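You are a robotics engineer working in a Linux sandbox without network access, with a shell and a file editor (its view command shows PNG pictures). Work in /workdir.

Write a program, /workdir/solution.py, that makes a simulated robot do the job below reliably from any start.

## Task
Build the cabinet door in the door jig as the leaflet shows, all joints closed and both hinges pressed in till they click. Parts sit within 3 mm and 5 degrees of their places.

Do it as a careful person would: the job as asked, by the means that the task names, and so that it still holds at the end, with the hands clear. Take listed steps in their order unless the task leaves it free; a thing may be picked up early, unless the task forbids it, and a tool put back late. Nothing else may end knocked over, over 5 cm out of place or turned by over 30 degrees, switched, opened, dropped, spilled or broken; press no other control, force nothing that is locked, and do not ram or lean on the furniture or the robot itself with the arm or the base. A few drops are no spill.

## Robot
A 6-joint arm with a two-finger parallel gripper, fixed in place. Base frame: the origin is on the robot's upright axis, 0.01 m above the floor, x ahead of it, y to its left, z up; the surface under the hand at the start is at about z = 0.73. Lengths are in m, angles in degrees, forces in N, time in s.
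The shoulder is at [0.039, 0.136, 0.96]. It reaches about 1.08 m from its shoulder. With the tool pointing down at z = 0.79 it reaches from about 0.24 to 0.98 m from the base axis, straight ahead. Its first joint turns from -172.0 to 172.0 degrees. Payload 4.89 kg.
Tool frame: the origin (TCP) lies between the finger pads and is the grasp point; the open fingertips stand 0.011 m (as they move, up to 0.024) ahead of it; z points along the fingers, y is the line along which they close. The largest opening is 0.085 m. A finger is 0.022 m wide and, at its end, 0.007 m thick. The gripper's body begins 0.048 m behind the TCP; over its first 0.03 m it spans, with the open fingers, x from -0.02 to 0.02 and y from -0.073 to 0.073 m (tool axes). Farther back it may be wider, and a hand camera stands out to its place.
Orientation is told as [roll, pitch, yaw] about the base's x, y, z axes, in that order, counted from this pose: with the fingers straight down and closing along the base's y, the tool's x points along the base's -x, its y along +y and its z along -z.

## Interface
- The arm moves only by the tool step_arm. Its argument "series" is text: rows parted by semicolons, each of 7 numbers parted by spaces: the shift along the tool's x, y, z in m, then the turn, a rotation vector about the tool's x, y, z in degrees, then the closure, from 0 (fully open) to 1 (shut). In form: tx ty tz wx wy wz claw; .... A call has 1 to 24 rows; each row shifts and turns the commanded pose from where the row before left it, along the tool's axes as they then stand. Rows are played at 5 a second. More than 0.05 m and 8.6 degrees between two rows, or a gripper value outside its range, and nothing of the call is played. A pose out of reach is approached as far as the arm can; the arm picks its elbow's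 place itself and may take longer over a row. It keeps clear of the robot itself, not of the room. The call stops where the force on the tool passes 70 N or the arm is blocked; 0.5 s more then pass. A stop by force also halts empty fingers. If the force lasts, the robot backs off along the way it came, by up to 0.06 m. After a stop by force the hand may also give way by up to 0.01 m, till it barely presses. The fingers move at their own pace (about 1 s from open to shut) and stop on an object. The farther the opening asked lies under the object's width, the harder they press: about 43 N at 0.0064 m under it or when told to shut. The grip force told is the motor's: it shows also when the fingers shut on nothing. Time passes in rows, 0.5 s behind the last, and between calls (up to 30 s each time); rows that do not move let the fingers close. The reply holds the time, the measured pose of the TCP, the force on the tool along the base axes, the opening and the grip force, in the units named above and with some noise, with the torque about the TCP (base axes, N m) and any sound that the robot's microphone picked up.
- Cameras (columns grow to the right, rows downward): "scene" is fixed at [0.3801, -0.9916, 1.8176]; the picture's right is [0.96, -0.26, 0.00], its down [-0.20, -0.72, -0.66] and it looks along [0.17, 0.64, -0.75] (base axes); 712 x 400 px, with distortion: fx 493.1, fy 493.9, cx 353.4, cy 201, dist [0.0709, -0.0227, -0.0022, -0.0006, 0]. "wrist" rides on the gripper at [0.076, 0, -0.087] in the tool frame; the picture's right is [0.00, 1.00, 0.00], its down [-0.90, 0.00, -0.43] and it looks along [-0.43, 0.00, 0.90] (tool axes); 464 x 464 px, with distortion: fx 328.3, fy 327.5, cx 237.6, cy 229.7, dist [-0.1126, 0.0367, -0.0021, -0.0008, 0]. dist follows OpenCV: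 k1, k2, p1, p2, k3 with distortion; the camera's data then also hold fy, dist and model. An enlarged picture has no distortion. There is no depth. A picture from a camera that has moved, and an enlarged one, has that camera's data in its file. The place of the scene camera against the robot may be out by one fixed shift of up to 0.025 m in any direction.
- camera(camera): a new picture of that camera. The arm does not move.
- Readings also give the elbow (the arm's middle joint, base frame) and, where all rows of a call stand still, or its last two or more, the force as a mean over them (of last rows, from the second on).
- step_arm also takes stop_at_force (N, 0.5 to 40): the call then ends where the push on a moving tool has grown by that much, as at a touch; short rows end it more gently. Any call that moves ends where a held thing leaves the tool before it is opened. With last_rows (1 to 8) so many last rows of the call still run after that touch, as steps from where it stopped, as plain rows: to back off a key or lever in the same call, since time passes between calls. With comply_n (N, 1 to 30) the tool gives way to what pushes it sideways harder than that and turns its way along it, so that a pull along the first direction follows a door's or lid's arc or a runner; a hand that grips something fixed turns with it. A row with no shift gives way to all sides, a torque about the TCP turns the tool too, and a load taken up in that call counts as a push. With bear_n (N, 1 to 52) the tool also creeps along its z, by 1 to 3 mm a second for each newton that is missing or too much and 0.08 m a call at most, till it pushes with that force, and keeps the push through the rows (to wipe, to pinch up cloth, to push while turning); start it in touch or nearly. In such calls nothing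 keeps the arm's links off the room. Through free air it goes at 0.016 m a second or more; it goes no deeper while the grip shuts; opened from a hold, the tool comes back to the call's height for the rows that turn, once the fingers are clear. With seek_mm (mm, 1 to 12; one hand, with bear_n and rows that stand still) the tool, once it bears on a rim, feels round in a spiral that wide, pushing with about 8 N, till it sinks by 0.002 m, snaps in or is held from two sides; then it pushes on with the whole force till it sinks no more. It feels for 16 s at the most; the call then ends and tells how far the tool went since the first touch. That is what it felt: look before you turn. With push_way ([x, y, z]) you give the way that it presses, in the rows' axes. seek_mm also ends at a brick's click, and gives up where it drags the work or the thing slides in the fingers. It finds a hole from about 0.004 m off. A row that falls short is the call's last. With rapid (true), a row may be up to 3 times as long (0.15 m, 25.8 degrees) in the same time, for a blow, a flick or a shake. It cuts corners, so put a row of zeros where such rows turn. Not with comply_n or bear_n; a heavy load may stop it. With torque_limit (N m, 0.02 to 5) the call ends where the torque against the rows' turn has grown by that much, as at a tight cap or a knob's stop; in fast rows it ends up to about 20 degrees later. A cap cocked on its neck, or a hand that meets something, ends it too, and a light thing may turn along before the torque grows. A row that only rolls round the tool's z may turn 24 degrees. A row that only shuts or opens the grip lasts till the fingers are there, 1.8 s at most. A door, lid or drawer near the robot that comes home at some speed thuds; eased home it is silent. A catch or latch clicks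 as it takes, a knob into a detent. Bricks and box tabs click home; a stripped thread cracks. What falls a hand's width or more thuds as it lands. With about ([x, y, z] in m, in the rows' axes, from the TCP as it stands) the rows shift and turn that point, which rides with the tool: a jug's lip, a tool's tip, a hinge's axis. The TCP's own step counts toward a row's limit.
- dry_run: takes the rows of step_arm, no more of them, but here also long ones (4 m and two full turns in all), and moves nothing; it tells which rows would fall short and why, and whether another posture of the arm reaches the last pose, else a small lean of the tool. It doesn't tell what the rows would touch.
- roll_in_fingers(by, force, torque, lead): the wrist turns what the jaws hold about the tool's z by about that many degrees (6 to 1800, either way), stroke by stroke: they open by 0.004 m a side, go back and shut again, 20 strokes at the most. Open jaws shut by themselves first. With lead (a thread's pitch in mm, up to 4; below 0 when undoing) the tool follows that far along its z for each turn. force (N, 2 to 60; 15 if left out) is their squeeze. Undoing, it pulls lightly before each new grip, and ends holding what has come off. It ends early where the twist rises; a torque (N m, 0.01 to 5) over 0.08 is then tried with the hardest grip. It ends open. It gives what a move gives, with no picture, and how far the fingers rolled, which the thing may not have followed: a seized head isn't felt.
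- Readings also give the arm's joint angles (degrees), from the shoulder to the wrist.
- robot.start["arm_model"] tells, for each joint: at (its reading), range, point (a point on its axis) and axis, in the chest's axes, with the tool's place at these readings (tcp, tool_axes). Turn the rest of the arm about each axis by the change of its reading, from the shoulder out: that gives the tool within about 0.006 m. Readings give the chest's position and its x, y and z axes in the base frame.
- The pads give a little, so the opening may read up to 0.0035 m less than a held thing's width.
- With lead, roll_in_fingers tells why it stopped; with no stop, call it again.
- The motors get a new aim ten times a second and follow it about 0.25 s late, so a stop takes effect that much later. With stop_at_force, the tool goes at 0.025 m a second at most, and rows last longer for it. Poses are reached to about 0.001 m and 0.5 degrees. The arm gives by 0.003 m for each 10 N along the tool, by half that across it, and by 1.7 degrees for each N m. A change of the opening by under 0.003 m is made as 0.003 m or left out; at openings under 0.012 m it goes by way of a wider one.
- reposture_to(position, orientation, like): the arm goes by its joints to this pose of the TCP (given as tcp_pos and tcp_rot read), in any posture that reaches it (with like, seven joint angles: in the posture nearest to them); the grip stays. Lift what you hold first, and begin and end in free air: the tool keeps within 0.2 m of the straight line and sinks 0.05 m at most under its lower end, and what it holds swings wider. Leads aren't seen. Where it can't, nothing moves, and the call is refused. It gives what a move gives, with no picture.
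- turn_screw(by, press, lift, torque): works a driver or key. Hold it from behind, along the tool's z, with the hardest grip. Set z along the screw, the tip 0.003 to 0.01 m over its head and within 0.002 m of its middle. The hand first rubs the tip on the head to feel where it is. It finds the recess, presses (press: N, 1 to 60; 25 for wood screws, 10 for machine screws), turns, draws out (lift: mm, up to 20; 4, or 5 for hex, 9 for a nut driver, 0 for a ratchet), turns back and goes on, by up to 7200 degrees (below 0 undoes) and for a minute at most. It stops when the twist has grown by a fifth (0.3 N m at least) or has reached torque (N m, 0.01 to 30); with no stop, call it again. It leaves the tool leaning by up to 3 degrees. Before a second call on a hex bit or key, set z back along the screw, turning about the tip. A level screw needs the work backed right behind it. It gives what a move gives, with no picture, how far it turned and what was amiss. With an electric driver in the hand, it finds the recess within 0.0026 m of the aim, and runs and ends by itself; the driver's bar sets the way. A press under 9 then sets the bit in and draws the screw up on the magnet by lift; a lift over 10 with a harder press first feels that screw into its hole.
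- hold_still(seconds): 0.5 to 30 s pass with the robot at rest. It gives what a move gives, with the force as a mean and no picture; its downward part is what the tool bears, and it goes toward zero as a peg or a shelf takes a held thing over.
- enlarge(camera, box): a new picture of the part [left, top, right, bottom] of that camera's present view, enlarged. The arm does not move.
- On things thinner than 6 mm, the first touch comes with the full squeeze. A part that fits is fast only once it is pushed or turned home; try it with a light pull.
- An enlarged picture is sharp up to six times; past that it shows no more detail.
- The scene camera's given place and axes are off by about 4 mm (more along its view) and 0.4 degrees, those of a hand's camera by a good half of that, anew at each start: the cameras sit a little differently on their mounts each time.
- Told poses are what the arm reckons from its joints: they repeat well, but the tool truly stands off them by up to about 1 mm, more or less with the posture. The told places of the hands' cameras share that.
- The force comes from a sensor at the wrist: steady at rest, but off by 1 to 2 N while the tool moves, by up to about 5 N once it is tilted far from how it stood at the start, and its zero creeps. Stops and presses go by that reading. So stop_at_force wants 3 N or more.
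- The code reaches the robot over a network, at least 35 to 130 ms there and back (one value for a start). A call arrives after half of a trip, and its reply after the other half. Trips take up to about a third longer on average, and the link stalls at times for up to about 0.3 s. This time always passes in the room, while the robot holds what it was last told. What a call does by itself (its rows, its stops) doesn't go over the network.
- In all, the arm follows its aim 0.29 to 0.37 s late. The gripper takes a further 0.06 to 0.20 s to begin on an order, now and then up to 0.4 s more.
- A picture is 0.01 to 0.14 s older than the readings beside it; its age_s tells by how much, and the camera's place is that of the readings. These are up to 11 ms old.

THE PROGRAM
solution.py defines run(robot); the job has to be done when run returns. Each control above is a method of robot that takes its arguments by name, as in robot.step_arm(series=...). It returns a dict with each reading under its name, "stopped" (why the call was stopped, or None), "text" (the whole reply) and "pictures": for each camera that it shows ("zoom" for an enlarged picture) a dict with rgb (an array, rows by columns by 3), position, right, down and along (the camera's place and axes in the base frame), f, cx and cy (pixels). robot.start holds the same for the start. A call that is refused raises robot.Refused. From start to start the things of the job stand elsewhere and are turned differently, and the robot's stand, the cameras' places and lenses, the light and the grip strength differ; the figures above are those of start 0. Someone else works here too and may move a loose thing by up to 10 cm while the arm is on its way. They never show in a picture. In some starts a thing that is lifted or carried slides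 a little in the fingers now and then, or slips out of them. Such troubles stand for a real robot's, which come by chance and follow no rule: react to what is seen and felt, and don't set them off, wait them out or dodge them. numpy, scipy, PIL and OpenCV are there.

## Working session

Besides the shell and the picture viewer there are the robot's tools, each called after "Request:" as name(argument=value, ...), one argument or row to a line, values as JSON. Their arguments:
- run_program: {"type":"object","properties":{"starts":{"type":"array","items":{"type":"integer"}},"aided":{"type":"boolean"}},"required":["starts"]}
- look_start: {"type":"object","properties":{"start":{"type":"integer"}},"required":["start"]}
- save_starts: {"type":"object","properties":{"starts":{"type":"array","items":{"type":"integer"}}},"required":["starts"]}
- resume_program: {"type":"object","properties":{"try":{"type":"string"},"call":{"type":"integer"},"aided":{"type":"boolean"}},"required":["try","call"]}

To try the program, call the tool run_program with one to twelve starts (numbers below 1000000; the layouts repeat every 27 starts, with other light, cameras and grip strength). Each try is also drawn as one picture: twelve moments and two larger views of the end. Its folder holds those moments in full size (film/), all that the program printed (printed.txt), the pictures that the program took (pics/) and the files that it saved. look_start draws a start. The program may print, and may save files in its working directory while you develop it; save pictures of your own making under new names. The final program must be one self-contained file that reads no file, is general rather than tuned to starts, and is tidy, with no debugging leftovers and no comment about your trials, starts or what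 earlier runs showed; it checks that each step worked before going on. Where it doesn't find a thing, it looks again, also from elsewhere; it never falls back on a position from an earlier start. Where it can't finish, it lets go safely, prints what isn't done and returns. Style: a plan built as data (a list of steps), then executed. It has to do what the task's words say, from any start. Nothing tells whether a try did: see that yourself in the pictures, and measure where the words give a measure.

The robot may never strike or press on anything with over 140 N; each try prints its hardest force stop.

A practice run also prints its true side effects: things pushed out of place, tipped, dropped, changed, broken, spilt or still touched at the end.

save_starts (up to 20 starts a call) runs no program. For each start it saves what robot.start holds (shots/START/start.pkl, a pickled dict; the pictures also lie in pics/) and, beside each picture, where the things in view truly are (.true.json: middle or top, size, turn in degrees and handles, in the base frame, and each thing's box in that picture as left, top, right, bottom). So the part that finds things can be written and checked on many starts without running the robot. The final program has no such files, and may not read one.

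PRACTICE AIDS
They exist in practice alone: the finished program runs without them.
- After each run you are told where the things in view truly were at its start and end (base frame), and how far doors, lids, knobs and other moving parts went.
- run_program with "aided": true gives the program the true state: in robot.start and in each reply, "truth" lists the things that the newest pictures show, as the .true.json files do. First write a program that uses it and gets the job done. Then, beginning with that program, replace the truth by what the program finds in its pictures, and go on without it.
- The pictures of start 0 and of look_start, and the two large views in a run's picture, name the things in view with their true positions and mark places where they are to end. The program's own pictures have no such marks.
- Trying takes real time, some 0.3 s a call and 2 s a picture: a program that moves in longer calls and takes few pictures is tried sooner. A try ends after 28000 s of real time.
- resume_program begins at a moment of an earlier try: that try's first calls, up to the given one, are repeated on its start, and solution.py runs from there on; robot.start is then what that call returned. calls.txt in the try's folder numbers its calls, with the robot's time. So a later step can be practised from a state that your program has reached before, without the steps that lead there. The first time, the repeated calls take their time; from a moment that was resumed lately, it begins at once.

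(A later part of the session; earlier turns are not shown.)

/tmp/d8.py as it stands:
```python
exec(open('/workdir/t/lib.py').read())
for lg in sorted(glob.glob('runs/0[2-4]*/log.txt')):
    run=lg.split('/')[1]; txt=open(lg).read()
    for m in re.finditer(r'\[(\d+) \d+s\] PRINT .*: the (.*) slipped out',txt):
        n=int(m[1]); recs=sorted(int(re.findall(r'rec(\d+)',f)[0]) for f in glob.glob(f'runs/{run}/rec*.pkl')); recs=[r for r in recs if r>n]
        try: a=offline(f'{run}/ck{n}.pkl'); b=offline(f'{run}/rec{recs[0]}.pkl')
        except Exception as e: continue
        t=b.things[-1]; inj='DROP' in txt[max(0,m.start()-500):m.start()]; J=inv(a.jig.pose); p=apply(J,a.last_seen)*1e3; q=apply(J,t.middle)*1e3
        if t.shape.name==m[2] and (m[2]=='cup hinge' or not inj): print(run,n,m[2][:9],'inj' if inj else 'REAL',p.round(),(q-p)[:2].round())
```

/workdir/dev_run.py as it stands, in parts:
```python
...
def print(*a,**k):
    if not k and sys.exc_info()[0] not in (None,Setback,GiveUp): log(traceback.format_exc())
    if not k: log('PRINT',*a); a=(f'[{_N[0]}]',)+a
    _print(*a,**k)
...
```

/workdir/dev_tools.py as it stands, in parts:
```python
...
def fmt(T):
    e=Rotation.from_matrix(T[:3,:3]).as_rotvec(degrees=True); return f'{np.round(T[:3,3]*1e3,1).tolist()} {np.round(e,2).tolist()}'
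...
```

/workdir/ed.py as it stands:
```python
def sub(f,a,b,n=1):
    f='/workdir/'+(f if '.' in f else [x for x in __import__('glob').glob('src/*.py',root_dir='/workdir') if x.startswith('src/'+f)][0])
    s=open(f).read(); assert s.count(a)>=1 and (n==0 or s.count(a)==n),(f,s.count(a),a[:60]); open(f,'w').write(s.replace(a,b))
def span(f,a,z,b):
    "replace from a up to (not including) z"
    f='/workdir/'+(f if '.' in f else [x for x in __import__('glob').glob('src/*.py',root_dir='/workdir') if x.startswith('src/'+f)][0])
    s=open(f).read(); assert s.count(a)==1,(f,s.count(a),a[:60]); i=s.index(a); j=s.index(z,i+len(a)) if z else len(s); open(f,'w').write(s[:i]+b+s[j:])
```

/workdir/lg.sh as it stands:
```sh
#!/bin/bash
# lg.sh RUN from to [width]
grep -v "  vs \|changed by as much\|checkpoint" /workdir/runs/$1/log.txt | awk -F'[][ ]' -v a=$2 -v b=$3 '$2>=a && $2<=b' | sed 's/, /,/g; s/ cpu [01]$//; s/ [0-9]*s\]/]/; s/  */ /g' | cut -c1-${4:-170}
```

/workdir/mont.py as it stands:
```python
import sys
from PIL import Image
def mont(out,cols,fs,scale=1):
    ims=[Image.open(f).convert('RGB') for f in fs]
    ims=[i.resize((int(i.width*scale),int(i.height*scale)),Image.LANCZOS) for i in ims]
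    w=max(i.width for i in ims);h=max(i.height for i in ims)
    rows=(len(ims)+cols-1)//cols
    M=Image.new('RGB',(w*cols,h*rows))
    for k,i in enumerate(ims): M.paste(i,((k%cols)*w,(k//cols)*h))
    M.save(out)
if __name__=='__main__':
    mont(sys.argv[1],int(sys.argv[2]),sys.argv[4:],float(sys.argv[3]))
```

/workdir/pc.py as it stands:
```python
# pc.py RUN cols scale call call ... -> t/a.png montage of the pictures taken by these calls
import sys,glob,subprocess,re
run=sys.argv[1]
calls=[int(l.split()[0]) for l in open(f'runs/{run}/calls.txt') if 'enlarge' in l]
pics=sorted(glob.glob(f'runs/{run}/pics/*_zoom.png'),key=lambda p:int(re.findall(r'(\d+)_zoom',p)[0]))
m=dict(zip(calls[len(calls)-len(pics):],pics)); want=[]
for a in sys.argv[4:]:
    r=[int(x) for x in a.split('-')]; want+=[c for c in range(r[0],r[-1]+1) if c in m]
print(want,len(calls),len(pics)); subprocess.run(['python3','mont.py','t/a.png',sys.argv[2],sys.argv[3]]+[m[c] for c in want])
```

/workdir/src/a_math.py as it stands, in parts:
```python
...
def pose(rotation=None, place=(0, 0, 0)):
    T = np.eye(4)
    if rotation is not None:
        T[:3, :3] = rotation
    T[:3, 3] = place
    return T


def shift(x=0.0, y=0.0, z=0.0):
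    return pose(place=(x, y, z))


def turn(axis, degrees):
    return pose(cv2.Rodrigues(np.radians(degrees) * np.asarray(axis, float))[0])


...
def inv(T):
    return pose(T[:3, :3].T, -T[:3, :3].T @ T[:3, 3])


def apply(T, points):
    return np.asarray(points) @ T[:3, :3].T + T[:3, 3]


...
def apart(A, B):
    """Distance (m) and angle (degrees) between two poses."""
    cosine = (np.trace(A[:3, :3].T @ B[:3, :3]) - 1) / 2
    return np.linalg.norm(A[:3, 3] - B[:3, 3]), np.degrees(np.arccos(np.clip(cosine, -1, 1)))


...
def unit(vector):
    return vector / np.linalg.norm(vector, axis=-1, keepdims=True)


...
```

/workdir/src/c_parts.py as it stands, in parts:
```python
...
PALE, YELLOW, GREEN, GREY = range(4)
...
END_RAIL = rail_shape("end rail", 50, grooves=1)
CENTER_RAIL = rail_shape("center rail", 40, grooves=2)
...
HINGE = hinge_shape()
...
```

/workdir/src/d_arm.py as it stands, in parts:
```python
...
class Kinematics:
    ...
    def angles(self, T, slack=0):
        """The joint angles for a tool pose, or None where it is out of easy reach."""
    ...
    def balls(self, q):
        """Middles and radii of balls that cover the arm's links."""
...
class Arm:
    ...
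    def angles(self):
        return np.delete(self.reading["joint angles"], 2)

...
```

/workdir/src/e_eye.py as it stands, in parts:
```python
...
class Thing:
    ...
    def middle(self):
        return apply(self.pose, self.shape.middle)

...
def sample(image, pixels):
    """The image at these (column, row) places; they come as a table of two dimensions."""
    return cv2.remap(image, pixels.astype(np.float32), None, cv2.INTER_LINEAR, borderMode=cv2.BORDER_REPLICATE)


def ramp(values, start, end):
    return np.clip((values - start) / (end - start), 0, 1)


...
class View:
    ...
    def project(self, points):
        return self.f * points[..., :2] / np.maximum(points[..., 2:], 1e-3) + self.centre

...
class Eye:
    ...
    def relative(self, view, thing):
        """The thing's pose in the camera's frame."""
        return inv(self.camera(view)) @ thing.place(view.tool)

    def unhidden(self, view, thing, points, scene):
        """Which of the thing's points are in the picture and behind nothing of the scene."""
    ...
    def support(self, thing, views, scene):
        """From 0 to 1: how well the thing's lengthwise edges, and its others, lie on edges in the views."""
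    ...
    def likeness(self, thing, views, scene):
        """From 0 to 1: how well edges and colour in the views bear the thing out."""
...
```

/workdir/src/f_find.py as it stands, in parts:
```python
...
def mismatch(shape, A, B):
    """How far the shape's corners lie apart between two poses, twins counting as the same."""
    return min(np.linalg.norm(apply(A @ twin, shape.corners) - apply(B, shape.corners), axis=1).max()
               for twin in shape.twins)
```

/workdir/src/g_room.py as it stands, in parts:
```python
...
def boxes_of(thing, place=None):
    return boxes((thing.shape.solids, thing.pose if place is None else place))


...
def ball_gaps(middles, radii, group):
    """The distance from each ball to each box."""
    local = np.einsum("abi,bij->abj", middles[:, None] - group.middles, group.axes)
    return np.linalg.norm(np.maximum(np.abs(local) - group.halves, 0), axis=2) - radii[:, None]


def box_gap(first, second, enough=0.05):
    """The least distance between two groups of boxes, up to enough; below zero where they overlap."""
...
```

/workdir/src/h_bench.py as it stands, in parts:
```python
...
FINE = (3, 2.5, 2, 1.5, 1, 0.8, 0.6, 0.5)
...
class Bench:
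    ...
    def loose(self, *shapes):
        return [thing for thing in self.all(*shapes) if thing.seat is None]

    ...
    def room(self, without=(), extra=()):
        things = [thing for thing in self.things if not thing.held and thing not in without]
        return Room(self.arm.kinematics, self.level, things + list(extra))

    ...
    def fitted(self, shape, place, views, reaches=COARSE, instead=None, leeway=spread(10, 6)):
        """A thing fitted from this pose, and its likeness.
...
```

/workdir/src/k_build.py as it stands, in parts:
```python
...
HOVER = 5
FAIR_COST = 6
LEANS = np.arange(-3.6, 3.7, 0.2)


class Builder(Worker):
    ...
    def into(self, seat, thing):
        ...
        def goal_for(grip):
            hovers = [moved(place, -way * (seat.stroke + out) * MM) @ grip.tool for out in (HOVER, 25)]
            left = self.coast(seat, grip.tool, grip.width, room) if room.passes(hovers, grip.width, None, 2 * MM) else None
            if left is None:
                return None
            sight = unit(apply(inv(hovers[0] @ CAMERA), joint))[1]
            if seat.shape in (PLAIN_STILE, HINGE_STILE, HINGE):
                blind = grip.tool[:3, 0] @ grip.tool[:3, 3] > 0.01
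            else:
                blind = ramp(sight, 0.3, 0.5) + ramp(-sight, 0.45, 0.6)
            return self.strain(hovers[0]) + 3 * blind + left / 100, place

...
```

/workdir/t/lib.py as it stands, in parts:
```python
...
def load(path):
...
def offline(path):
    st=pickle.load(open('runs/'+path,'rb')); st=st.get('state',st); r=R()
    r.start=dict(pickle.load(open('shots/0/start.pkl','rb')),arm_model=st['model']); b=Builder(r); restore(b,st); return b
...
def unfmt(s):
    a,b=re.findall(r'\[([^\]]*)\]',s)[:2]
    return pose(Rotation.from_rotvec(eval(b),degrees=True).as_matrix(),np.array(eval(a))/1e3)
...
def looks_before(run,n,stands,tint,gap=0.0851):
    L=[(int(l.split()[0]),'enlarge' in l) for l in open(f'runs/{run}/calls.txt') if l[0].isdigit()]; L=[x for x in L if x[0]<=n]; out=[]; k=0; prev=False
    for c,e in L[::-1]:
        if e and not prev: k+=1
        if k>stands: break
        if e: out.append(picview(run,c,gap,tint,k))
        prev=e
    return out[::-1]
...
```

View /workdir/t/a.png

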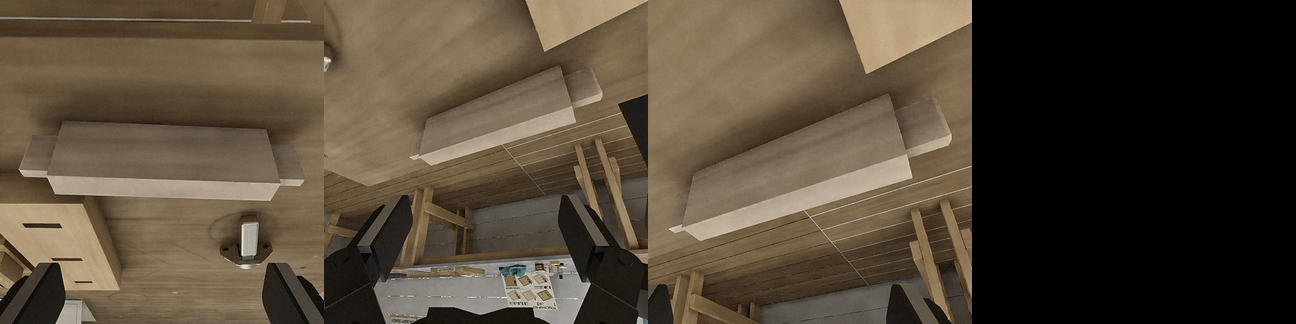

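```bash
cd /workdir && sed -n 1,96p src/e_eye.py; sed -n 122,290p src/e_eye.py
```

```text
# ---------------------------------------------------------------- seeing

class Thing:
    """A shape at a pose: in the base frame, or in the tool frame while it is held."""

    def __init__(self, shape, place, held=False):
        self.shape, self.pose, self.held = shape, place, held
        self.seat = None
        self.groove_seen = 0.0

    @property
    def middle(self):
        return apply(self.pose, self.shape.middle)

    @property
    def corners(self):
        return apply(self.pose, self.shape.corners)

    def place(self, tool):
        """Its pose in the base frame while the tool has this pose."""
        return tool @ self.pose if self.held else self.pose


def sample(image, pixels):
    """The image at these (column, row) places; they come as a table of two dimensions."""
    return cv2.remap(image, pixels.astype(np.float32), None, cv2.INTER_LINEAR, borderMode=cv2.BORDER_REPLICATE)


def ramp(values, start, end):
    return np.clip((values - start) / (end - start), 0, 1)


def spread(millimetres, degrees):
    """Six standard deviations of a pose; each argument is one number or one for each axis."""
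    return np.r_[np.broadcast_to(millimetres, 3) * MM, np.radians(np.broadcast_to(degrees, 3))]


def camera_pose(picture):
    axes = np.c_[picture["right"], picture["down"], picture["along"]]
    return pose(Rotation.from_matrix(axes).as_matrix(), picture["position"])


class View:
    """An undistorted picture. Views of one stand were taken by one camera without moving."""

    def __init__(self, picture, stand, told, tool):
        self.rgb, self.f, self.stand = picture["rgb"], picture["f"], stand
        self.centre = np.array([picture["cx"], picture["cy"]]) - 0.5
        self.told, self.tool = told, tool
        self.clear = self.tones = self.colours = None

    def beside(self, bodies):
        """How far each pixel lies from these convex bodies, given by corners in the camera's frame."""
        free = np.ones(self.rgb.shape[:2], np.uint8)
        for corners in bodies:
            pixels = self.project(np.maximum(corners, [-np.inf, -np.inf, 0.01]))
            cv2.fillConvexPoly(free, cv2.convexHull(pixels.astype(np.int32)), 0)
        return cv2.distanceTransform(free, cv2.DIST_L2, 3)

    def mask(self, covered, margin):
        """Leave out these pixels, a margin about them and the picture's border."""
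        self.clear = np.pad(cv2.distanceTransform(np.uint8(~covered), cv2.DIST_L2, 3)[3:-3, 3:-3] > margin, 3)

    def develop(self, bench):
        """Work out tones for edges and the share of each colour, against the bench's colour."""
        rgb = self.rgb.astype(np.float32)
        red, green, blue = cv2.split(np.log((cv2.GaussianBlur(rgb, (0, 0), 0.9) + 8) / np.float32(bench + 8)))
        light = cv2.GaussianBlur(rgb.mean(2), (0, 0), 0.6) / np.float32(bench.mean())
        cool, leafy = blue - red, green - (red + blue) / 2
        lit = ramp(light, 0.1, 0.7)
        self.tones = cv2.merge([light, 1.5 * cool * lit, 3 * leafy * lit])
        plain = ramp(leafy, 0.04, 0.015)
        self.colours = cv2.merge([ramp(cool, 0.07, 0.13) * ramp(cool, 0.31, 0.25) * plain * lit,
                                  ramp(cool, 0.13, 0.08) * ramp(light, 0.98, 1.18) * plain,
                                  ramp(leafy, 0.03, 0.065) * ramp(light, 0.1, 0.3),
                                  ramp(cool, 0.18, 0.26) * plain * lit])
        self.clear[3:-3, 3:-3] |= cv2.dilate(self.colours[3:-3, 3:-3, GREEN], np.ones((25, 1), np.uint8)) > 0.8

    def project(self, points):
        return self.f * points[..., :2] / np.maximum(points[..., 2:], 1e-3) + self.centre

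    def shows(self, pixels):
        rows, columns = np.clip(pixels[:, ::-1].round(), 0, np.subtract(self.clear.shape, 1)).astype(int).T
        return self.clear[rows, columns]


class HandView(View):
    """A view of the hand camera, less the fingers."""

    def __init__(self, picture, stand, gap):
        told = camera_pose(picture)
        super().__init__(picture, stand, told, told @ inv(CAMERA))
        hand = [apply(inv(CAMERA), solid.corners) for solid in hand_solids(round(gap / MM))]
        dark = cv2.blur(self.rgb.max(2), (3, 3)) < 66
        self.mask((self.beside(hand[:8]) == 0) | (dark & (self.beside(hand[:11]) < self.f * 0.05)), 3 + self.f * 0.008)

    def unhidden(self, view, thing, points, scene):
        """Which of the thing's points are in the picture and behind nothing of the scene."""
        camera = self.camera(view)
        eye, points = camera[:3, 3], apply(thing.place(view.tool), points)
        local = apply(inv(camera), points)
        seen = view.shows(view.project(local)) & (local[:, 2] > 0.03)
        rays = unit(points - eye)
        for other in scene:
            T = other.place(view.tool)
            toward = apply(T, other.shape.middle) - eye
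            near = seen & ((rays @ toward) ** 2 > toward @ toward - other.shape.radius ** 2)
            if near.any():
                back = inv(T)
                seen[near] = ~other.shape.hides(apply(back, eye), apply(back, points[near]))
        return seen

    def visible_edges(self, view, thing, scene):
        """Indices of the edge points that the view shows, and which of them lie close beside another edge."""
        shape, T = thing.shape, self.relative(view, thing)
        rays = inv(T)[:3, 3] - shape.points
        facing = (shape.normals * rays).sum(2) > 0
        outline = facing[0] != facing[1]
        sideways = unit(np.cross(rays, shape.tangents))
        widths = np.abs((shape.across * sideways).sum(2)) * view.f / np.linalg.norm(rays, axis=1)
        crowded = (facing & (widths > 0.7) & (widths < 2.5)).any(0)
        level = np.abs((unit(rays) * shape.tangents).sum(1)) < 0.95
        chosen = np.flatnonzero((outline | (facing[0] & shape.sharp)) & level)
        chosen = chosen[self.unhidden(view, thing, shape.points[chosen], {thing, *scene})]
        return chosen, crowded[chosen]

    @staticmethod
    def match(view, shape, T, chosen, reach):
        """Search across the edges, reach metres to each side, for the picture's own edges.

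        Returns the points in the camera's frame, the search directions, the offsets found and the
        reach in pixels, and the contrast found.
        """
        local = apply(T, shape.points[chosen])
        pixels = view.project(local)
        along = unit(view.project(local + 1e-4 * shape.tangents[chosen] @ T[:3, :3].T) - pixels)
        normal = along[:, ::-1] * [1, -1]
        window = np.clip(reach * view.f / np.median(local[:, 2]), 1.5, 45)
        steps = np.arange(-int(window) - 3, int(window) + 4)
        lines = pixels[:, None] + steps[:, None] * normal[:, None]
        profile = sum(sample(view.tones, lines + side * along[:, None]) for side in (-1.3, 0, 1.3)) / 3
        slope = np.linalg.norm(profile[:, 2:] - profile[:, :-2], axis=2)
        before, here, after = slope[:, :-2], slope[:, 1:-1], slope[:, 2:]
        offsets = steps[2:-2] + np.clip((after - before) / np.maximum(2 * (2 * here - before - after), 1e-6), -0.5, 0.5)
        contrast = here / (profile[:, 2:-2, 0] + 0.25)
        merit = np.sqrt(np.minimum(contrast, 0.3)) * np.exp(-0.7 * (offsets / window) ** 2)
        halo = here < 0.35 * cv2.dilate(slope, np.ones((1, 7), np.uint8))[:, 1:-1]
        merit *= (here >= before) & (here > after) & ~halo & (np.abs(offsets) <= window)
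        if shape.colour == GREEN:
            merit *= cv2.dilate(sample(view.colours, lines)[..., GREEN], np.ones((1, 5), np.uint8))[:, 2:-2] > 0.4
        best = np.arange(len(merit)), merit.argmax(1)
        return local, normal, offsets[best], window, contrast[best] * (merit[best] > 0)

    def fit(self, things, views, scene, reaches, leeway=None, learn_mount=False, sway=spread(0.25, 0.04)):
        """Move the things till their edges lie on those in the views, searching by reaches (mm) in turn.

        Each thing may be off by its leeway and each stand of a camera by the sway (see spread).
        Returns how each stand is off, in its camera's frame.
        """
        leeway = leeway or {}
        stands = sorted({view.stand for view in views})
        deviations = np.r_[np.ravel([leeway.get(thing, spread(10, 6)) for thing in things]),
                           np.tile(sway, len(stands)),
                           spread((2.5, 2.5, 6), 0.3) if learn_mount else spread(1e-4, 1e-5)]
        gone = np.zeros((len(deviations) // 6, 6))
        for round_, reach in enumerate(reaches):
            if round_ % 3 == 0:
                pairs = [(i, view, *self.visible_edges(view, thing, [*scene, *things]))
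                         for i, thing in enumerate(things) for view in views]
            matrix, pull = np.diag(deviations ** -2), -gone.ravel() / deviations ** 2
            for i, view, chosen, crowded in pairs:
                if len(chosen) < 4:
                    continue
                thing, k = things[i], len(things) + stands.index(view.stand)
                T = self.relative(view, thing) if thing.held else twist(-gone[k]) @ self.relative(view, thing)
                local, normal, offsets, window, contrast = self.match(view, thing.shape, T, chosen, reach * MM)
                scale = view.f / local[:, 2]
                rate = np.c_[normal, -(normal * local[:, :2]).sum(1) / local[:, 2]] * scale[:, None]
                own = rate @ T[:3, :3]
                by_camera = -np.c_[rate, np.cross(local, rate)]
                jacobian = np.c_[own, np.cross(thing.shape.points[chosen], own), by_camera * (not thing.held), by_camera]
                weights = ramp(contrast, 0.015, 0.08) / (1 + (offsets / (0.4 * window)) ** 2) ** 1.5
                variance = 0.3 ** 2 + crowded + (0.15 * MM * scale) ** 2 + (0.1 * window) ** 2
                kind = thing.shape.lengthwise[chosen].astype(int)
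                weights /= variance * np.maximum(np.bincount(kind, weights) / 30, 1)[kind]
                columns = (6 * np.array([i, k, len(gone) - 1])[:, None] + np.arange(6)).ravel()
                matrix[np.ix_(columns, columns)] += jacobian.T @ (jacobian * weights[:, None])
                pull[columns] += jacobian.T @ (weights * offsets)
            change = np.linalg.solve(matrix, pull).reshape(-1, 6)
            gone += change
            for thing, step in zip(things, change):
                thing.pose = thing.pose @ twist(step)
            if learn_mount:
                self.mount = self.mount @ twist(change[-1])
        return {stand: twist(off) for stand, off in zip(stands, gone[len(things):])}

    def support(self, thing, views, scene):
        """From 0 to 1: how well the thing's lengthwise edges, and its others, lie on edges in the views."""
        hits, shown = np.zeros((2, len(thing.shape.points)))
        for view in views:
            chosen, _ = self.visible_edges(view, thing, scene)
            if len(chosen):
                *_, offsets, window, contrast = self.match(view, thing.shape, self.relative(view, thing), chosen, 0.9 * MM)
                hits[chosen] += ramp(contrast, 0.02, 0.07) * ramp(np.abs(offsets) / window, 1, 0.5)
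                shown[chosen] += 1
        kinds = thing.shape.lengthwise, ~thing.shape.lengthwise
        return np.sqrt(np.prod([(hits[kind].sum() + 2) / (shown[kind].sum() + 5) for kind in kinds]))

    def joint_support(self, thing, views, scene):
        """The support, counting both cameras alike."""
        return np.mean([self.support(thing, [view for view in views if isinstance(view, kind)], scene)
                        for kind in (HandView, SideView)])

    def grooved(self, board, side, views, scene):
        """From -1 to 1: whether the views show a groove along this edge of a board. Nil if they hide the edge."""
        across, frame = np.arange(-6, 6.1, 0.5), GROOVES[board.shape]
        run = np.linspace(-0.6, 0.6, 61) * board.shape.radius / MM
        grid = np.array([[(side * 25, y, z) for y in across] for z in run]) * MM
        verdicts, weights = [0], [1]
        for view in views:
            T = self.relative(view, board) @ frame
            eye = inv(T)[:3, 3] - grid.mean((0, 1))
            width = side * unit(eye[:2])[0] * np.ptp(across) * MM * view.f / np.linalg.norm(eye)
            seen = self.unhidden(view, board, apply(frame, grid.mean(1)), set(scene) - {board})
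            if width > 6 and seen.sum() > 10:
                profile = np.median(np.log(sample(view.tones, view.project(apply(T, grid[seen])))[..., 0] + 0.05), axis=0)
                steps = np.std(profile - np.polyval(np.polyfit(across, profile, 3), across))
                verdicts.append(np.clip(np.log(steps / 0.02 + 1e-6), -1, 1))
                weights.append(width - 5)
        return np.average(verdicts, weights=weights)

    def groove_true(self, board, views, scene):
        """Above zero where the views show a board's groove on the edge where it is taken to be."""
        return self.grooved(board, 1, views, scene) - self.grooved(board, -1, views, scene)

    def topmost(self, slat, views, scene):
        """From -1 to 1: how much greener an upright slat's upper part is than the air above it."""
        def green(view, y, heights):
            points = np.array([(x, y, z) for x in range(-54, 55, 6) for z in heights]) * MM
            points = points[self.unhidden(view, slat, points, scene)]
            pixels = view.project(apply(self.relative(view, slat), points))
            return sample(view.colours, pixels[None])[..., GREEN].mean() if len(points) > 5 else np.nan

        steps = np.array([green(view, -3, (5, 9, 13, 16.5)) - green(view, 3, (23, 25, 27, 30)) for view in views])
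        return np.nansum(steps) / max(1, np.isfinite(steps).sum())

    def likeness(self, thing, views, scene):
        """From 0 to 1: how well edges and colour in the views bear the thing out."""
        shape, shares = thing.shape, [np.zeros(2)]
        for view in views:
            T = self.relative(view, thing)
            points = shape.skin[(unit(inv(T)[:3, 3] - shape.skin) * shape.skin_normals).sum(1) > 0.45]
            points = points[self.unhidden(view, thing, points, {thing, *scene})]
            if len(points):
                shares.append(sample(view.colours, view.project(apply(T, points))[None])[0, :, shape.colour])
        enough = 0.3 if shape.colour == GREY else 0.6
        return self.support(thing, views, scene) * ramp(np.concatenate(shares).mean(), 0.05, enough)
```

```bash
cd /workdir && cat > t/r1.py <<'E'
exec(open('/workdir/t/lib.py').read())
def parts(b,t,V):
    sc=[o for o in b.things if o is not t]
    f,l=b.fitted(t.shape,t.pose,V,FINE,instead=t); out=[]
    for v in V:
        T=b.eye.relative(v,f); s=f.shape; P=s.skin[(unit(inv(T)[:3,3]-s.skin)*s.skin_normals).sum(1)>0.45]; P=P[b.eye.unhidden(v,f,P,{f,*sc})]
        if not len(P): continue
        px=v.project(apply(T,P))[None]; tn=np.median(sample(v.tones,px)[0],0)
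        out.append('sup %.2f col %.2f light %.2f cool %.2f leafy %.3f'%(b.eye.support(f,[v],sc),sample(v.colours,px)[0,:,s.colour].mean(),tn[0],tn[1]/1.5,tn[2]/3))
    print(t.shape.name,'like %.2f mis %.1f'%(l,mismatch(t.shape,f.pose,t.pose)*1e3),'sunk %.1f'%(-1e3*box_gap(boxes_of(f),b.room(without=[t]).all)),'\n  '+'\n  '.join(out)); return f
def near(b,shape,xy): return min(b.loose(shape),key=lambda t:np.linalg.norm(t.middle[:2]-xy))
E
cat > /tmp/d9.py <<'E'
exec(open('/workdir/t/r1.py').read())
b=offline('041_start63/ck313.pkl'); parts(b,near(b,END_RAIL,(.51,.28)),looks_before('041_start63',320,2,b.tint))
b=offline('041_start59/ck177.pkl'); t=b.doubted or near(b,END_RAIL,(.75,.03)); print(fmt(t.pose)); parts(b,t,looks_before('041_start59',177,1,b.tint,.037)); parts(b,t,looks_before('041_start59',186,2,b.tint))
b=offline('041_start62/ck209.pkl'); t=near(b,END_RAIL,pickle.load(open('runs/041_start62/ck209.pkl','rb'))['aim'][:2,3]); print(fmt(t.pose)); parts(b,t,looks_before('041_start62',209,1,b.tint,.068))
E
python3 /tmp/d9.py; python3 pc.py 041_start59 5 0.55 177 181 182 185 186
```

```text
end rail like 0.22 mis 0.7 sunk -0.2 
  sup 0.59 col 0.19 light 0.83 cool 0.06 leafy -0.025
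  sup 0.62 col 0.18 light 0.82 cool 0.06 leafy -0.024
  sup 0.77 col 0.27 light 0.98 cool 0.07 leafy -0.025
  sup 0.75 col 0.27 light 0.99 cool 0.07 leafy -0.024
[752.1, 26.0, 763.1] [-60.95, -74.34, -60.95]
end rail like 0.00 mis 1.2 sunk -0.0 
  sup 0.91 col 0.02 light 0.39 cool -0.02 leafy -0.012
end rail like 0.49 mis 0.2 sunk 0.3 
  sup 0.87 col 0.11 light 0.73 cool -0.03 leafy -0.015
  sup 0.87 col 0.10 light 0.75 cool -0.02 leafy -0.016
  sup 0.86 col 0.67 light 1.14 cool 0.11 leafy -0.025
  sup 0.87 col 0.66 light 1.12 cool 0.11 leafy -0.025
[912.2, 318.1, 752.3] [-88.21, -20.35, 20.18]
end rail like 0.11 mis 3.6 sunk 2.6 
  sup 0.14 col 0.46 light 0.90 cool 0.03 leafy -0.018
[177, 181, 182, 185, 186] 1066 1066
```

View /workdir/t/a.png

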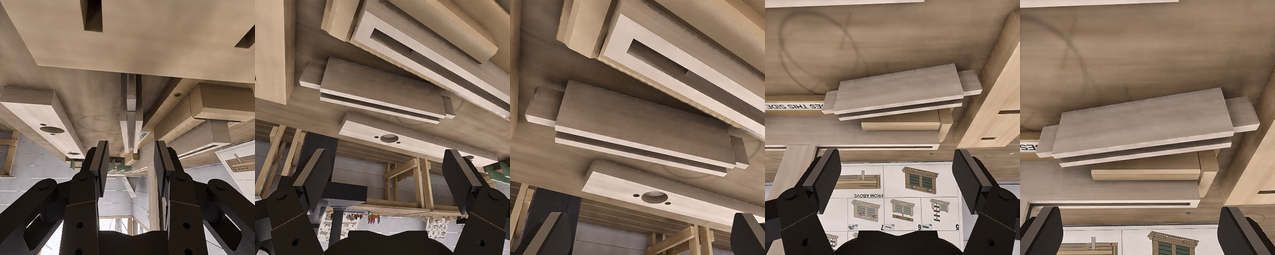

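```bash
cd /workdir && cat > /tmp/e.py <<'E'
from ed import *
span('e','    def likeness(self','        enough = 0.3','''    def likeness(self, thing, views, scene):
        """From 0 to 1: how well edges and colour bear the thing out. Upright pale faces may take on the bench's colour."""
        shape, shares = thing.shape, [np.zeros(2)]
        least = 0.55 * (shape.colour == PALE) * ramp(shape.skin_normals @ thing.pose[2, :3], 0.7, 0.2)
        for view in views:
            T = self.relative(view, thing)
            seen = (unit(inv(T)[:3, 3] - shape.skin) * shape.skin_normals).sum(1) > 0.45
            seen[seen] = self.unhidden(view, thing, shape.skin[seen], {thing, *scene})
            if seen.any():
                colours = sample(view.colours, view.project(apply(T, shape.skin[seen]))[None])
                shares.append(np.maximum(colours[0, :, shape.colour], least[seen]))
''')
E
PYTHONPATH=. python3 /tmp/e.py; python3 /tmp/d9.py | grep like; ./lg.sh 041_start59 929 1020 150 | grep -v "door \[\|checkpoint" | head -22;  ./lg.sh 041_start59 1457 1490 170 | grep -v checkpoint
```

```text
end rail like 0.69 mis 0.7 sunk -0.2 
end rail like 0.77 mis 1.2 sunk -0.0 
end rail like 0.88 mis 0.2 sunk 0.3 
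end rail like 0.11 mis 3.6 sunk 2.6 
[930] PRINT fit the right hinge: the cup hinge slipped out of the fingers
[942] find_missing [] [('cup hinge',[0.9,-1.4,-0.1])] cpu 6
[942] find_missing [] [('cup hinge',[0.9,-1.4,-0.1])]
[942] next_move cup hinge seat=True cost 2.0 grip [0.0,-20.7,25.8] [119.27,119.27,-15.7] open 36 rock 0
[948] refresh cup hinge [859.3,324.6,755.0] [8.05,18.66,126.39] [0.0,-1.4,0.4]
[948] next_move cup hinge seat=True cost 2.0 grip [0.0,-20.7,25.8] [119.27,119.27,-15.7] open 36 rock 0
[954] take gap 18.0/17.5
[962] held cup hinge [0.1,-0.2,-0.1] [-0.93,-0.04,0.15] 0.91/0.75 err [0.8,-0.9,0.5] SLID [1.0,0.0,0.0] [-0.0,-4.0,0.0] cpu 2
[968] held cup hinge [-0.1,0.3,0.2] [0.71,-0.31,-0.29] 0.76/0.80 err [0.6,-1.2,1.0] SLID [-1.0,0.0,0.0] [0.0,4.0,-0.0] cpu 2
[968] line_up goal [-0.2,1.3,1.2] [-3.66,-0.08,0.05] at [-0.0,-15.0,1.2] [-2.79,-0.53,-0.54] cpu 5
[969] feed False [812.5,-212.1,998.8] [177.55,-0.26,-28.6] F [-3. -0.7 0.2] T [ 0.09 0.07 -0.01]
[974] ! out of reach,approached as far as the arm can: row 1 (row 1: joint 3 at its end (1 is at the shoulder); short by 0.004 m and 0.0 degrees) [-11
[976] ! out of reach,approached as far as the arm can: row 1 (row 1: joint 3 at its end (1 is at the shoulder); short by 0.003 m and 0.0 degrees) [-13
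[979] ! out of reach,approached as far as the arm can: row 2 (row 2: joint 3 at its end (1 is at the shoulder); short by 0.004 m and 0.0 degrees) [-16
[981] ! out of reach,approached as far as the arm can: row 1 (row 1: joint 3 at its end (1 is at the shoulder); short by 0.003 m and 0.0 degrees) [-16
[983] ! out of reach,approached as far as the arm can: row 1 (row 1: joint 3 at its end (1 is at the shoulder); short by 0.003 m and 0.0 degrees) [-18
[985] ! out of reach,approached as far as the arm can: row 1 (row 1: joint 3 at its end (1 is at the shoulder); short by 0.003 m and 1.0 degrees) [-21
[987] ! out of reach,approached as far as the arm can: row 2 (row 2: joint 3 at its end (1 is at the shoulder); short by 0.004 m and 1.0 degrees) [-21
[990] ! out of reach,approached as far as the arm can: row 2 (row 2: joint 3 at its end (1 is at the shoulder); short by 0.004 m and 0.0 degrees) [-22
[992] ! out of reach,approached as far as the arm can: row 1 (row 1: joint 3 at its end (1 is at the shoulder); short by 0.004 m and 0.0 degrees) [-24
[1000] press False [103.8,-22.4,220.4] [-2.48,-0.17,0.15] [-0.4,0.4,6.0] cpu 5
[1005] held cup hinge [-0.1,-0.5,0.3] [-0.24,0.41,-0.08] 0.67/0.70 err [0.1,-1.2,1.1] cpu 2
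[1457] put_down [859.0,325.0,755.4] [8.29,18.43,126.37] cpu 2
[1457] PRINT fit the right hinge: the right hinge would not go in
[1458] next_move cup hinge seat=True cost 2.0 grip [0.0,-20.7,25.8] [119.27,119.27,-15.7] open 36 rock 0
[1465] refresh cup hinge [859.0,325.1,755.0] [8.43,18.76,126.77] [-0.4,-1.7,0.3]
[1465] next_move cup hinge seat=True cost 2.0 grip [0.0,-20.7,25.8] [119.27,119.27,-15.7] open 36 rock 0
[1471] take gap 18.0/17.5
[1473] ! heard: thud | stopped in row 16: the held thing left the tool; the commanded pose is now the measured one [0.2,-1.1,-0.5] 0.0
[1474] ! heard: thud [0.1,-1.1,-0.6] 0.0
[1474] PRINT fit the right hinge: the cup hinge slipped out of the fingers
[1486] find_missing ['cup hinge'] [('cup hinge',[0.9,-1.4,-0.1])] cpu 4
[1486] find_missing ['cup hinge'] [('cup hinge',[0.9,-1.4,-0.1])] cpu 4
```

```bash
cd /workdir && cat > /tmp/e.py <<'E'
from ed import *
sub('k','''            if left is None:
                return None
            sight =''','''            if left is None or seat.shape is HINGE and self.arm.kinematics.angles(place @ DOOR_GIVE @ grip.tool, 2) is None:
                return None
            sight =''')
sub('k','FAIR_COST = 6\n','FAIR_COST = 6\nDOOR_GIVE = shift(y=0.036) @ turn(X, -7)\n')
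E
PYTHONPATH=. python3 /tmp/e.py; sed -i "s#runs/0\[2-4\]\*#runs/041*#" /tmp/d8.py; python3 /tmp/d8.py; python3 -c "
import pickle;print(pickle.load(open('/workdir/shots/0/start.pkl','rb'))['arm_model']['range'])"; grep "PRINT\|DROP" runs/041_start60/log.txt | head -12 | cut -c1-130;  grep "lower " runs/041_start60/log.txt | sed -n '7,12p' | cut -c1-110
```

```text
041_start56 848 cup hinge inj [-384.   43.   96.] [26. 80.]
041_start57 1011 cup hinge inj [-184. -124.   65.] [ 21. -10.]
041_start59 930 cup hinge inj [-319. -149.   81.] [-26. -51.]
041_start59 1474 cup hinge REAL [  25. -145.  256.] [-297.  371.]
041_start62 830 cup hinge inj [-421. -117.   63.] [38. 45.]
[[-170.0, 170.0], [-95.0, 112.0], [0.0, 0.0], [2.0, 164.0], [-66.0, 273.0], [-170.0, 170.0], [-175.0, 175.0]]
[91 489s] DROP plain stile [-11.9, -87.1, 95.1] [0.09, 0.16, 153.59] row 7 of 34
[94 493s] PRINT fit the plain stile: the plain stile slipped out of the fingers
[192 1265s] PRINT fit the plain stile: the fingers met something beside the center rail
[670 2236s] PRINT fit the left slat 3: the left slat 3 would not go in
[751 2396s] DROP slat [297.6, -44.8, 217.2] [0.05, -0.1, -5.8] row 5 of 19
[754 2401s] PRINT fit the left slat 4: the slat slipped out of the fingers
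[796 2526s] PRINT fit the left slat 4: the slat is not where it was
[864 2730s] DROP slat [125.2, -23.6, 260.6] [-0.12, 0.1, -0.68] row 11 of 15
[867 2733s] PRINT fit the right slat 1: the slat slipped out of the fingers
[881 2754s] PRINT fit the right slat 1: the slat is not in its seat
[915 3053s] PRINT fit the right slat 1: the slat is not where it was
[946 3349s] PRINT fit the right slat 1: the slat is not where it was
[495 1916s]   lower False [-82.0, 0.8, 241.4] [0.04, 0.07, 0.05] [1.3, 0.1, -0.7] cpu 3
[505 1942s]   lower False [-82.0, 0.0, 241.4] [-0.11, -0.05, 0.04] [0.1, 1.1, -0.4] cpu 1
[522 1977s]   lower False [-82.0, -1.8, 240.1] [-0.47, -0.19, -0.05] [0.2, 0.0, 0.2] cpu 1
[540 2005s]   lower False [-82.0, 1.1, 240.8] [0.17, 0.11, -0.24] [0.9, 1.2, -0.2] cpu 1
[559 2044s]   lower False [-80.3, 0.2, 240.0] [0.48, 0.1, -0.36] [0.1, 0.8, -0.7] cpu 1
[576 2079s]   lower False [-84.4, 0.4, 240.3] [0.56, 0.27, -0.24] [0.6, 0.6, -1.2] cpu 1
```

```bash
cd /workdir && ./lg.sh 041_start60 425 506 175 | grep -v checkpoint | grep -v "held\|next_move\|refresh" | tail -22; grep "true end\|true center\|true plain" runs/041_start60/log.txt | head -4;  python3 pc.py 041_start60 5 0.6 489 490 491 492
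```

```text
[474] ! hardest press of base,trunk or arm so far: 78 N | stops so far: 1 [1.3,-1.3,0.7] 0.0237
[475] ! hardest press of base,trunk or arm so far: 78 N | stops so far: 1 [1.3,-1.4,0.6] 0.006
[476] ! hardest press of base,trunk or arm so far: 78 N | stops so far: 1 [0.7,-0.6,-0.9] 0.006
[476] take gap 6.0/6.0
[477] ! hardest press of base,trunk or arm so far: 78 N | stops so far: 1 [0.2,-0.4,1.3] 0.006
[483] door [0.2,0.2,-0.1] [0.08,-0.02,0.03] side [-0.2 -0.7 0. ] [[-0.1,0.2,-0.1],[0.2,0.4,0.1],[0.4,0.5,-0.1],[0.1,0.2,0.1]]
[484] ! hardest press of base,trunk or arm so far: 78 N | stops so far: 1 [0.9,-0.5,0.7] 0.006
[485] ! hardest press of base,trunk or arm so far: 78 N | stops so far: 1 [1.3,0.0,-0.1] 0.006
[491] door [0.2,-0.0,0.1] [0.03,-0.01,0.02] side [-0.2 -0.7 0.1] [[-0.1,0.1,-0.0],[0.3,0.5,0.0],[0.7,0.6,-0.2],[0.5,0.2,0.1]]
[491] line_up goal [0.5,0.1,-0.1] [0.03,-0.01,0.11] at [0.7,0.7,101.9] [0.04,-0.03,0.05] cpu 3
[492] ! hardest press of base,trunk or arm so far: 78 N | stops so far: 1 [0.3,-0.1,1.3] 0.006
[493] feed False [764.7,-198.2,922.6] [132.75,120.38,0.49] F [ 0.5 -1.3 1.5] T [0.25 0.07 0.02]
[494] ! hardest press of base,trunk or arm so far: 78 N | stops so far: 1 [0.3,-1.2,1.2] 0.006
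[495] ! hardest press of base,trunk or arm so far: 78 N | stops so far: 1 [0.0,-1.3,-0.7] 0.006
[495] lower False [-82.0,0.8,241.4] [0.04,0.07,0.05] [1.3,0.1,-0.7] cpu 3
[501] door [0.2,-0.1,0.1] [0.03,-0.02,0.02] side [-0.1 -0.7 0.2] [[-0.2,0.0,-0.0],[0.2,0.4,0.1],[0.7,0.6,-0.3],[0.5,0.2,0.1]]
[501] line_up goal [0.5,0.1,-0.1] [0.03,-0.02,0.13] at [0.5,0.7,101.5] [-0.11,-0.05,0.04]
[502] ! hardest press of base,trunk or arm so far: 78 N | stops so far: 1 [1.1,-0.1,0.1] 0.006
[503] feed False [763.9,-198.5,922.8] [132.75,120.38,0.49] F [ 0.7 -1.5 1.4] T [0.32 0.13 0.03]
[504] ! hardest press of base,trunk or arm so far: 78 N | stops so far: 1 [0.6,-1.4,1.3] 0.006
[505] ! hardest press of base,trunk or arm so far: 78 N | stops so far: 1 [1.1,-0.2,-0.4] 0.006
[505] lower False [-82.0,0.0,241.4] [-0.11,-0.05,0.04] [0.1,1.1,-0.4]
[254 1391s]    true plain stile [-1.8, -0.4, 24.4] -96.0 0
[291 1471s]    true center rail [-1.8, -0.4, 121.4] -96.0 180
[330 1549s]    true end rail [-171.7, 0.2, 121.5] -96.0 180
[368 1632s]    true end rail [-171.7, 0.2, 121.5] -96.0 180
[489, 490, 491] 1039 1039
```

View /workdir/t/a.png

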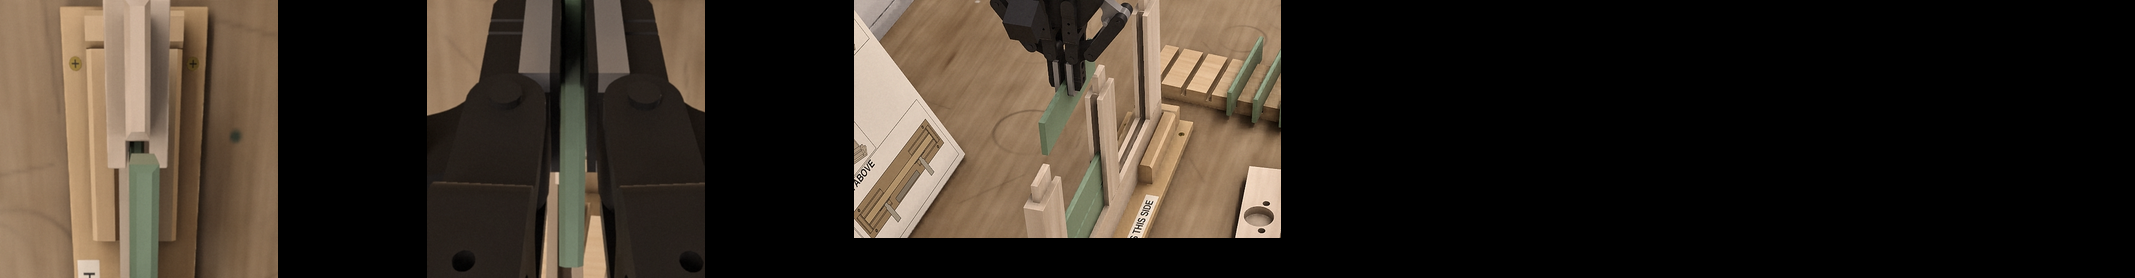

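```bash
cd /workdir && grep -l "hardest press" runs/0[2-4]*/log.txt; n=$(grep -m1 "hardest press" runs/041_start60/log.txt | sed 's/\[\([0-9]*\) .*/\1/'); grep -v "^\[[0-9]* [0-9]*s\] *! hardest" runs/041_start60/log.txt > /tmp/l60; cp /tmp/l60 runs/041_start60/log.txt; echo $n; ./lg.sh 041_start60 $((n-12)) $((n+3)) 330; grep "survey " runs/041_start60/log.txt | cut -c1-600 | sed 's/, /,/g'; grep " feed " runs/041_start60/log.txt | awk -F'[][ ]' '$2>505 && $2<640' | cut -c1-120
```

```text
runs/041_start60/log.txt
191
[180] find_missing [] [('plain stile',[6.6,-5.4,2.7])] cpu 61
[180] find_missing [] [('plain stile',[6.6,-5.4,2.7])] cpu 3
[180] next_move center rail seat=None cost 0.0 grip [0.0,-17.1,-16.3] [-35.18,-35.18,-84.92] open 58 rock 0 cpu 2
[186] refresh center rail [914.4,-165.5,750.5] [-39.03,104.47,-106.46] [0.4,-1.5,0.5]
[186] next_move center rail seat=None cost 0.0 grip [0.0,-17.1,-16.3] [-35.18,-35.18,-84.92] open 58 rock 0 cpu 2
[191] ! the forearm leant on something,up to 79 N | hardest press of base,trunk or arm so far: 78 N | stops so far: 1 | stopped in row 10: the arm was blocked (forearm on something outside); the commanded pose is now the measured one [1.7,-0.9,-0.5] 0.058
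[192] PRINT fit the plain stile: the fingers met something beside the center rail
[193] next_move center rail seat=None cost 0.1 grip [0.0,-18.5,-11.5] [-46.72,46.72,80.93] open 58 rock 0 cpu 2
[57 387s]   survey None [-1.2,1.1,-8.3] [0.01,-0.26,0.12] 0.7406 [755.2,-278.8,752.6] [-0.02,-0.02,-95.89] side [1.9,7.8,-4.3] [0.24,-0.09,0.26] cpu 75
[520 1969s]   feed False [762.1, -197.9, 922.9] [133.02, 120.41, 0.18] F [ 0.5 -0.5  1.9] T [0.19 0.03 0.02] cpu 0
[538 2001s]   feed False [764.7, -198.1, 995.7] [133.0, 119.97, 1.04] F [0.6 0.3 0.4] T [-0.04  0.08  0.02] cpu 0
[557 2035s]   feed False [763.4, -199.6, 922.8] [133.27, 120.0, 0.72] F [ 0.1 -0.3  1.1] T [0.07 0.01 0.04] cpu 0
[574 2071s]   feed False [764.2, -196.3, 922.8] [133.01, 119.97, 0.81] F [ 0.4 -0.4  1.4] T [0.04 0.09 0.04] cpu 0
[591 2099s]   feed False [760.7, -197.1, 995.8] [132.65, 120.71, 0.28] F [ 1.2 -0.6  0.4] T [0.11 0.16 0.01] cpu 0
[608 2124s]   feed False [767.1, -197.8, 995.8] [132.74, 120.15, 1.14] F [ 0.4 -0.5  1. ] T [0.08 0.04 0.02] cpu 0
[615 2144s]   feed False [700.9, 174.0, 782.1] [-50.36, -154.89, 48.29] F [ 1.6 -2.2  0.8] T [ 0.38  0.14 -0.19] cpu 0
[625 2163s]   feed False [773.8, -109.2, 978.1] [-179.64, 9.89, -0.32] F [1.6 0.1 1.1] T [0.   0.15 0.01] cpu 0
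[638 2185s]   feed False [773.4, -109.5, 978.4] [133.82, 120.07, 0.09] F [ 1.2 -0.8  1.1] T [0.16 0.1  0.01] cpu 0
```

```bash
cd /workdir && grep "joined\|lower \|true " runs/041_start60/log.txt | awk -F'[][ ]' '($2>380 && $2<470) || ($2>670 && $2<730)' | cut -c1-120; grep "next_move\|refresh" runs/041_start60/log.txt | awk -F'[][ ]' '($2>460 && $2<480)||($2>945 && $2<1000)' | cut -c1-150;  grep " feed \|lower " runs/041_start60/log.txt | awk -F'[][ ]' '$2>945 && $2<1050' | cut -c1-120; cat > /tmp/d9.py <<'E'
exec(open('/workdir/t/r1.py').read())
b=offline('041_start60/ck192.pkl'); K=b.arm.kinematics
T=b.missed[-1]; q=K.angles(T,20); print(fmt(T),q); M,Rr=K.balls(q)
for t in b.things:
    g=ball_gaps(M,Rr,boxes_of(t)).min(1)
    if g.min()<.04: print(t.shape.name,fmt(t.pose),g.argmin(),round(g.min()*1e3,1))
print('bench',((M[:,2]-Rr-b.level)*1e3).round()[3:17])
E
python3 /tmp/d9.py
```

```text
[419 1748s]   lower True [-82.4, -0.3, 112.9] [0.27, 0.07, -0.05] [1.2, 0.8, 0.2] cpu 3
[426 1758s]   joined left slat 1 True home 0.98 else 0.99
[426 1758s]    true door slat [-83.3, 0.2, 61.4] -96.0 0
[456 1825s]   lower True [-82.1, -0.2, 116.4] [0.38, 0.08, -0.02] [1.1, 1.2, -0.0] cpu 3
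[463 1836s]   joined left slat 2 True home 0.99 else 0.99
[463 1836s]    true door slat [-84.3, 0.1, 100.4] -96.0 0
[463 1836s]    true door slat [-83.3, 0.2, 61.4] -96.0 0
[463 1837s]   next_move slat seat=True cost 0.0 grip [0.0, 0.0, 28.0] [0.0, 180.0, 0.0] open 24 rock 0 cpu 0
[469 1849s]   refresh slat [666.1, -585.3, 771.7] [-0.43, 0.09, -101.3] [-0.9, -2.3, 1.7] cpu 1
[469 1850s]   next_move slat seat=True cost 0.0 grip [0.0, 0.0, 28.0] [0.0, 180.0, 0.0] open 24 rock 0 cpu 0
[957 3407s]   next_move slat seat=True cost 1.1 grip [0.0, -15.2, 0.0] [0.0, 127.28, 127.28] open 58 rock 0 cpu 17
[964 3432s]   refresh slat [551.7, -474.7, 762.2] [-70.81, -45.9, 74.27] [-0.3, -1.7, 2.2] cpu 1
[964 3455s]   next_move slat seat=True cost 1.1 grip [0.0, -15.2, 0.0] [0.0, 127.28, 127.28] open 58 rock 0 cpu 16
[994 3515s]   feed False [739.4, -356.5, 968.2] [72.74, 65.27, 64.98] F [5.1 0.1 3.7] T [-0.05  0.28  0.12] cpu 0
[996 3519s]   lower False [80.9, -0.9, 242.5] [0.03, 0.24, 0.12] [0.1, 5.0, 1.7] cpu 2
[1003 3527s]   feed False [739.0, -356.5, 968.1] [72.74, 65.27, 64.98] F [ 5.4 -0.7  3.9] T [-0.03  0.31  0.23] cpu 0
[1005 3531s]   lower False [81.2, -1.5, 242.3] [-0.1, 0.16, -0.03] [-0.9, 4.5, 0.9] cpu 0
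[1027 3555s]   feed False [737.3, -356.2, 965.9] [72.64, 64.84, 65.38] F [ 5.5 -0.3  2.9] T [0.2  0.32 0.17] cpu 0
[1029 3560s]   lower False [80.5, -2.4, 242.0] [0.34, 0.13, -0.02] [-0.6, 5.3, 1.2] cpu 1
[1044 3578s]   feed False [740.0, -355.8, 968.5] [72.44, 64.99, 65.16] F [5.4 0.1 1.9] T [0.09 0.27 0.11] cpu 0
[1046 3581s]   lower False [80.1, -0.4, 241.3] [0.46, 0.19, 0.0] [-0.7, 4.9, 0.9] cpu 1Traceback (most recent call last):
  File "/tmp/d9.py", line 3, in <module>
    T=b.missed[-1]; q=K.angles(T,20); print(fmt(T),q); M,Rr=K.balls(q)
      ~~~~~~~~^^^^
IndexError: list index out of range
```

```bash
cd /workdir && grep -n "def state" -A3 dev_tools.py | cut -c1-330; cat > /tmp/d9.py <<'E'
exec(open('/workdir/t/r1.py').read())
b=offline('041_start60/ck192.pkl'); K=b.arm.kinematics
T=unfmt('[914.4,-165.5,750.5] [-39.03,104.47,-106.46]')
G=unfmt('[0.0,-17.1,-16.3] [-35.18,-35.18,-84.92]'); T=min((T@w@G for w in CENTER_RAIL.twins),key=lambda A:apart(A,b.arm.aim)[1])
q=K.angles(T,20); print(fmt(T),q); M,Rr=K.balls(q)
for t in b.things:
    g=ball_gaps(M,Rr,boxes_of(t)).min(1)
    if g.min()<.06: print(t.shape.name,fmt(t.pose),g.argmin(),round(g.min()*1e3,1))
print('bench',((M[:,2]-Rr-b.level)*1e3).round()[3:17])
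E
python3 /tmp/d9.py; grep "held " runs/041_start60/log.txt | awk -F'[][ ]' '$2>985 && $2<1030' | cut -c1-130 | tail -3; ./lg.sh 041_start60 94 180 150 | grep -v "held\|checkp"; cat t/s2.py
```

```text
42:def state(b): return dict(extra={k:getattr(b,k,None) for k in ('rack_drawn','taken_from','last_seen','side_camera','side_tint','in_hand','last_support')},n=_N[0],target=getattr(b,'target',None) and (b.target.name,[t is b.target for t in [SEATS[b.target.name],*DETOURS.get(b.target.shape,())]].index(True)),things=[(t.shape.name
43-
44-SHAPES={s.name:s for s in (JIG,PLAIN_STILE,HINGE_STILE,END_RAIL,CENTER_RAIL,SLAT,HINGE,RAIL_BLOCK,SLAT_BLOCK,LEAFLET)}
45-def restore(b,st):
[904.6, -152.3, 767.5] [135.1, -63.4, 55.02] [ -11.511   62.259   73.456  172.795  118.282 -150.893]
rail block [769.4, 38.4, 756.4] [0.25, -0.27, -96.21] 17 46.1
plain stile [667.6, -257.4, 797.7] [-83.53, 141.48, -24.86] 12 10.1
bench [322. 303. 276. 249. 222. 195. 168. 141. 114.  93.  93.  93.  93.  93.]
[1011 3536s]    held slat [-0.0, 0.2, -0.1] [0.04, -0.03, 0.33] 0.68/0.20 err [-3.4, -0.3, 0.9]  cpu 0
[1018 3543s]    held slat [0.0, -0.4, 0.1] [-0.43, -0.05, -0.3] 0.66/0.22 err [-3.7, 0.4, 1.4]  cpu 0
[1026 3552s]    held slat [0.0, 0.3, -0.0] [0.43, 0.05, -0.02] 0.69/0.22 err [-3.6, 0.3, 1.4]  cpu 0
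[94] PRINT fit the plain stile: the plain stile slipped out of the fingers
[106] find_missing ['plain stile'] [('cup hinge',[2.8,-1.4,0.3])] cpu 42
[106] find_missing ['plain stile'] [('cup hinge',[2.8,-1.4,0.3])] cpu 41
[144] find_missing ['plain stile'] [('cup hinge',[2.8,-1.4,0.3])] cpu 58
[144] find_missing ['plain stile'] [('cup hinge',[2.8,-1.4,0.3])] cpu 59
[180] find_missing [] [('plain stile',[6.6,-5.4,2.7])] cpu 61
[180] find_missing [] [('plain stile',[6.6,-5.4,2.7])] cpu 3
[180] next_move center rail seat=None cost 0.0 grip [0.0,-17.1,-16.3] [-35.18,-35.18,-84.92] open 58 rock 0 cpu 2
exec(open('/workdir/t/lib.py').read())
for run in sys.argv[1:]:
    b,V,d=load(f'runs/{run}/survey.pkl'); V=[v for v in V if isinstance(v,HandView) and v.f<400][:18]; t0=time.time()
    print(run,len(V),b.identify(V),'%.0fs'%(time.time()-t0),[(t.shape.name[:6],round(err(t))) for t in b.things if err(t)>4],flush=True)
```

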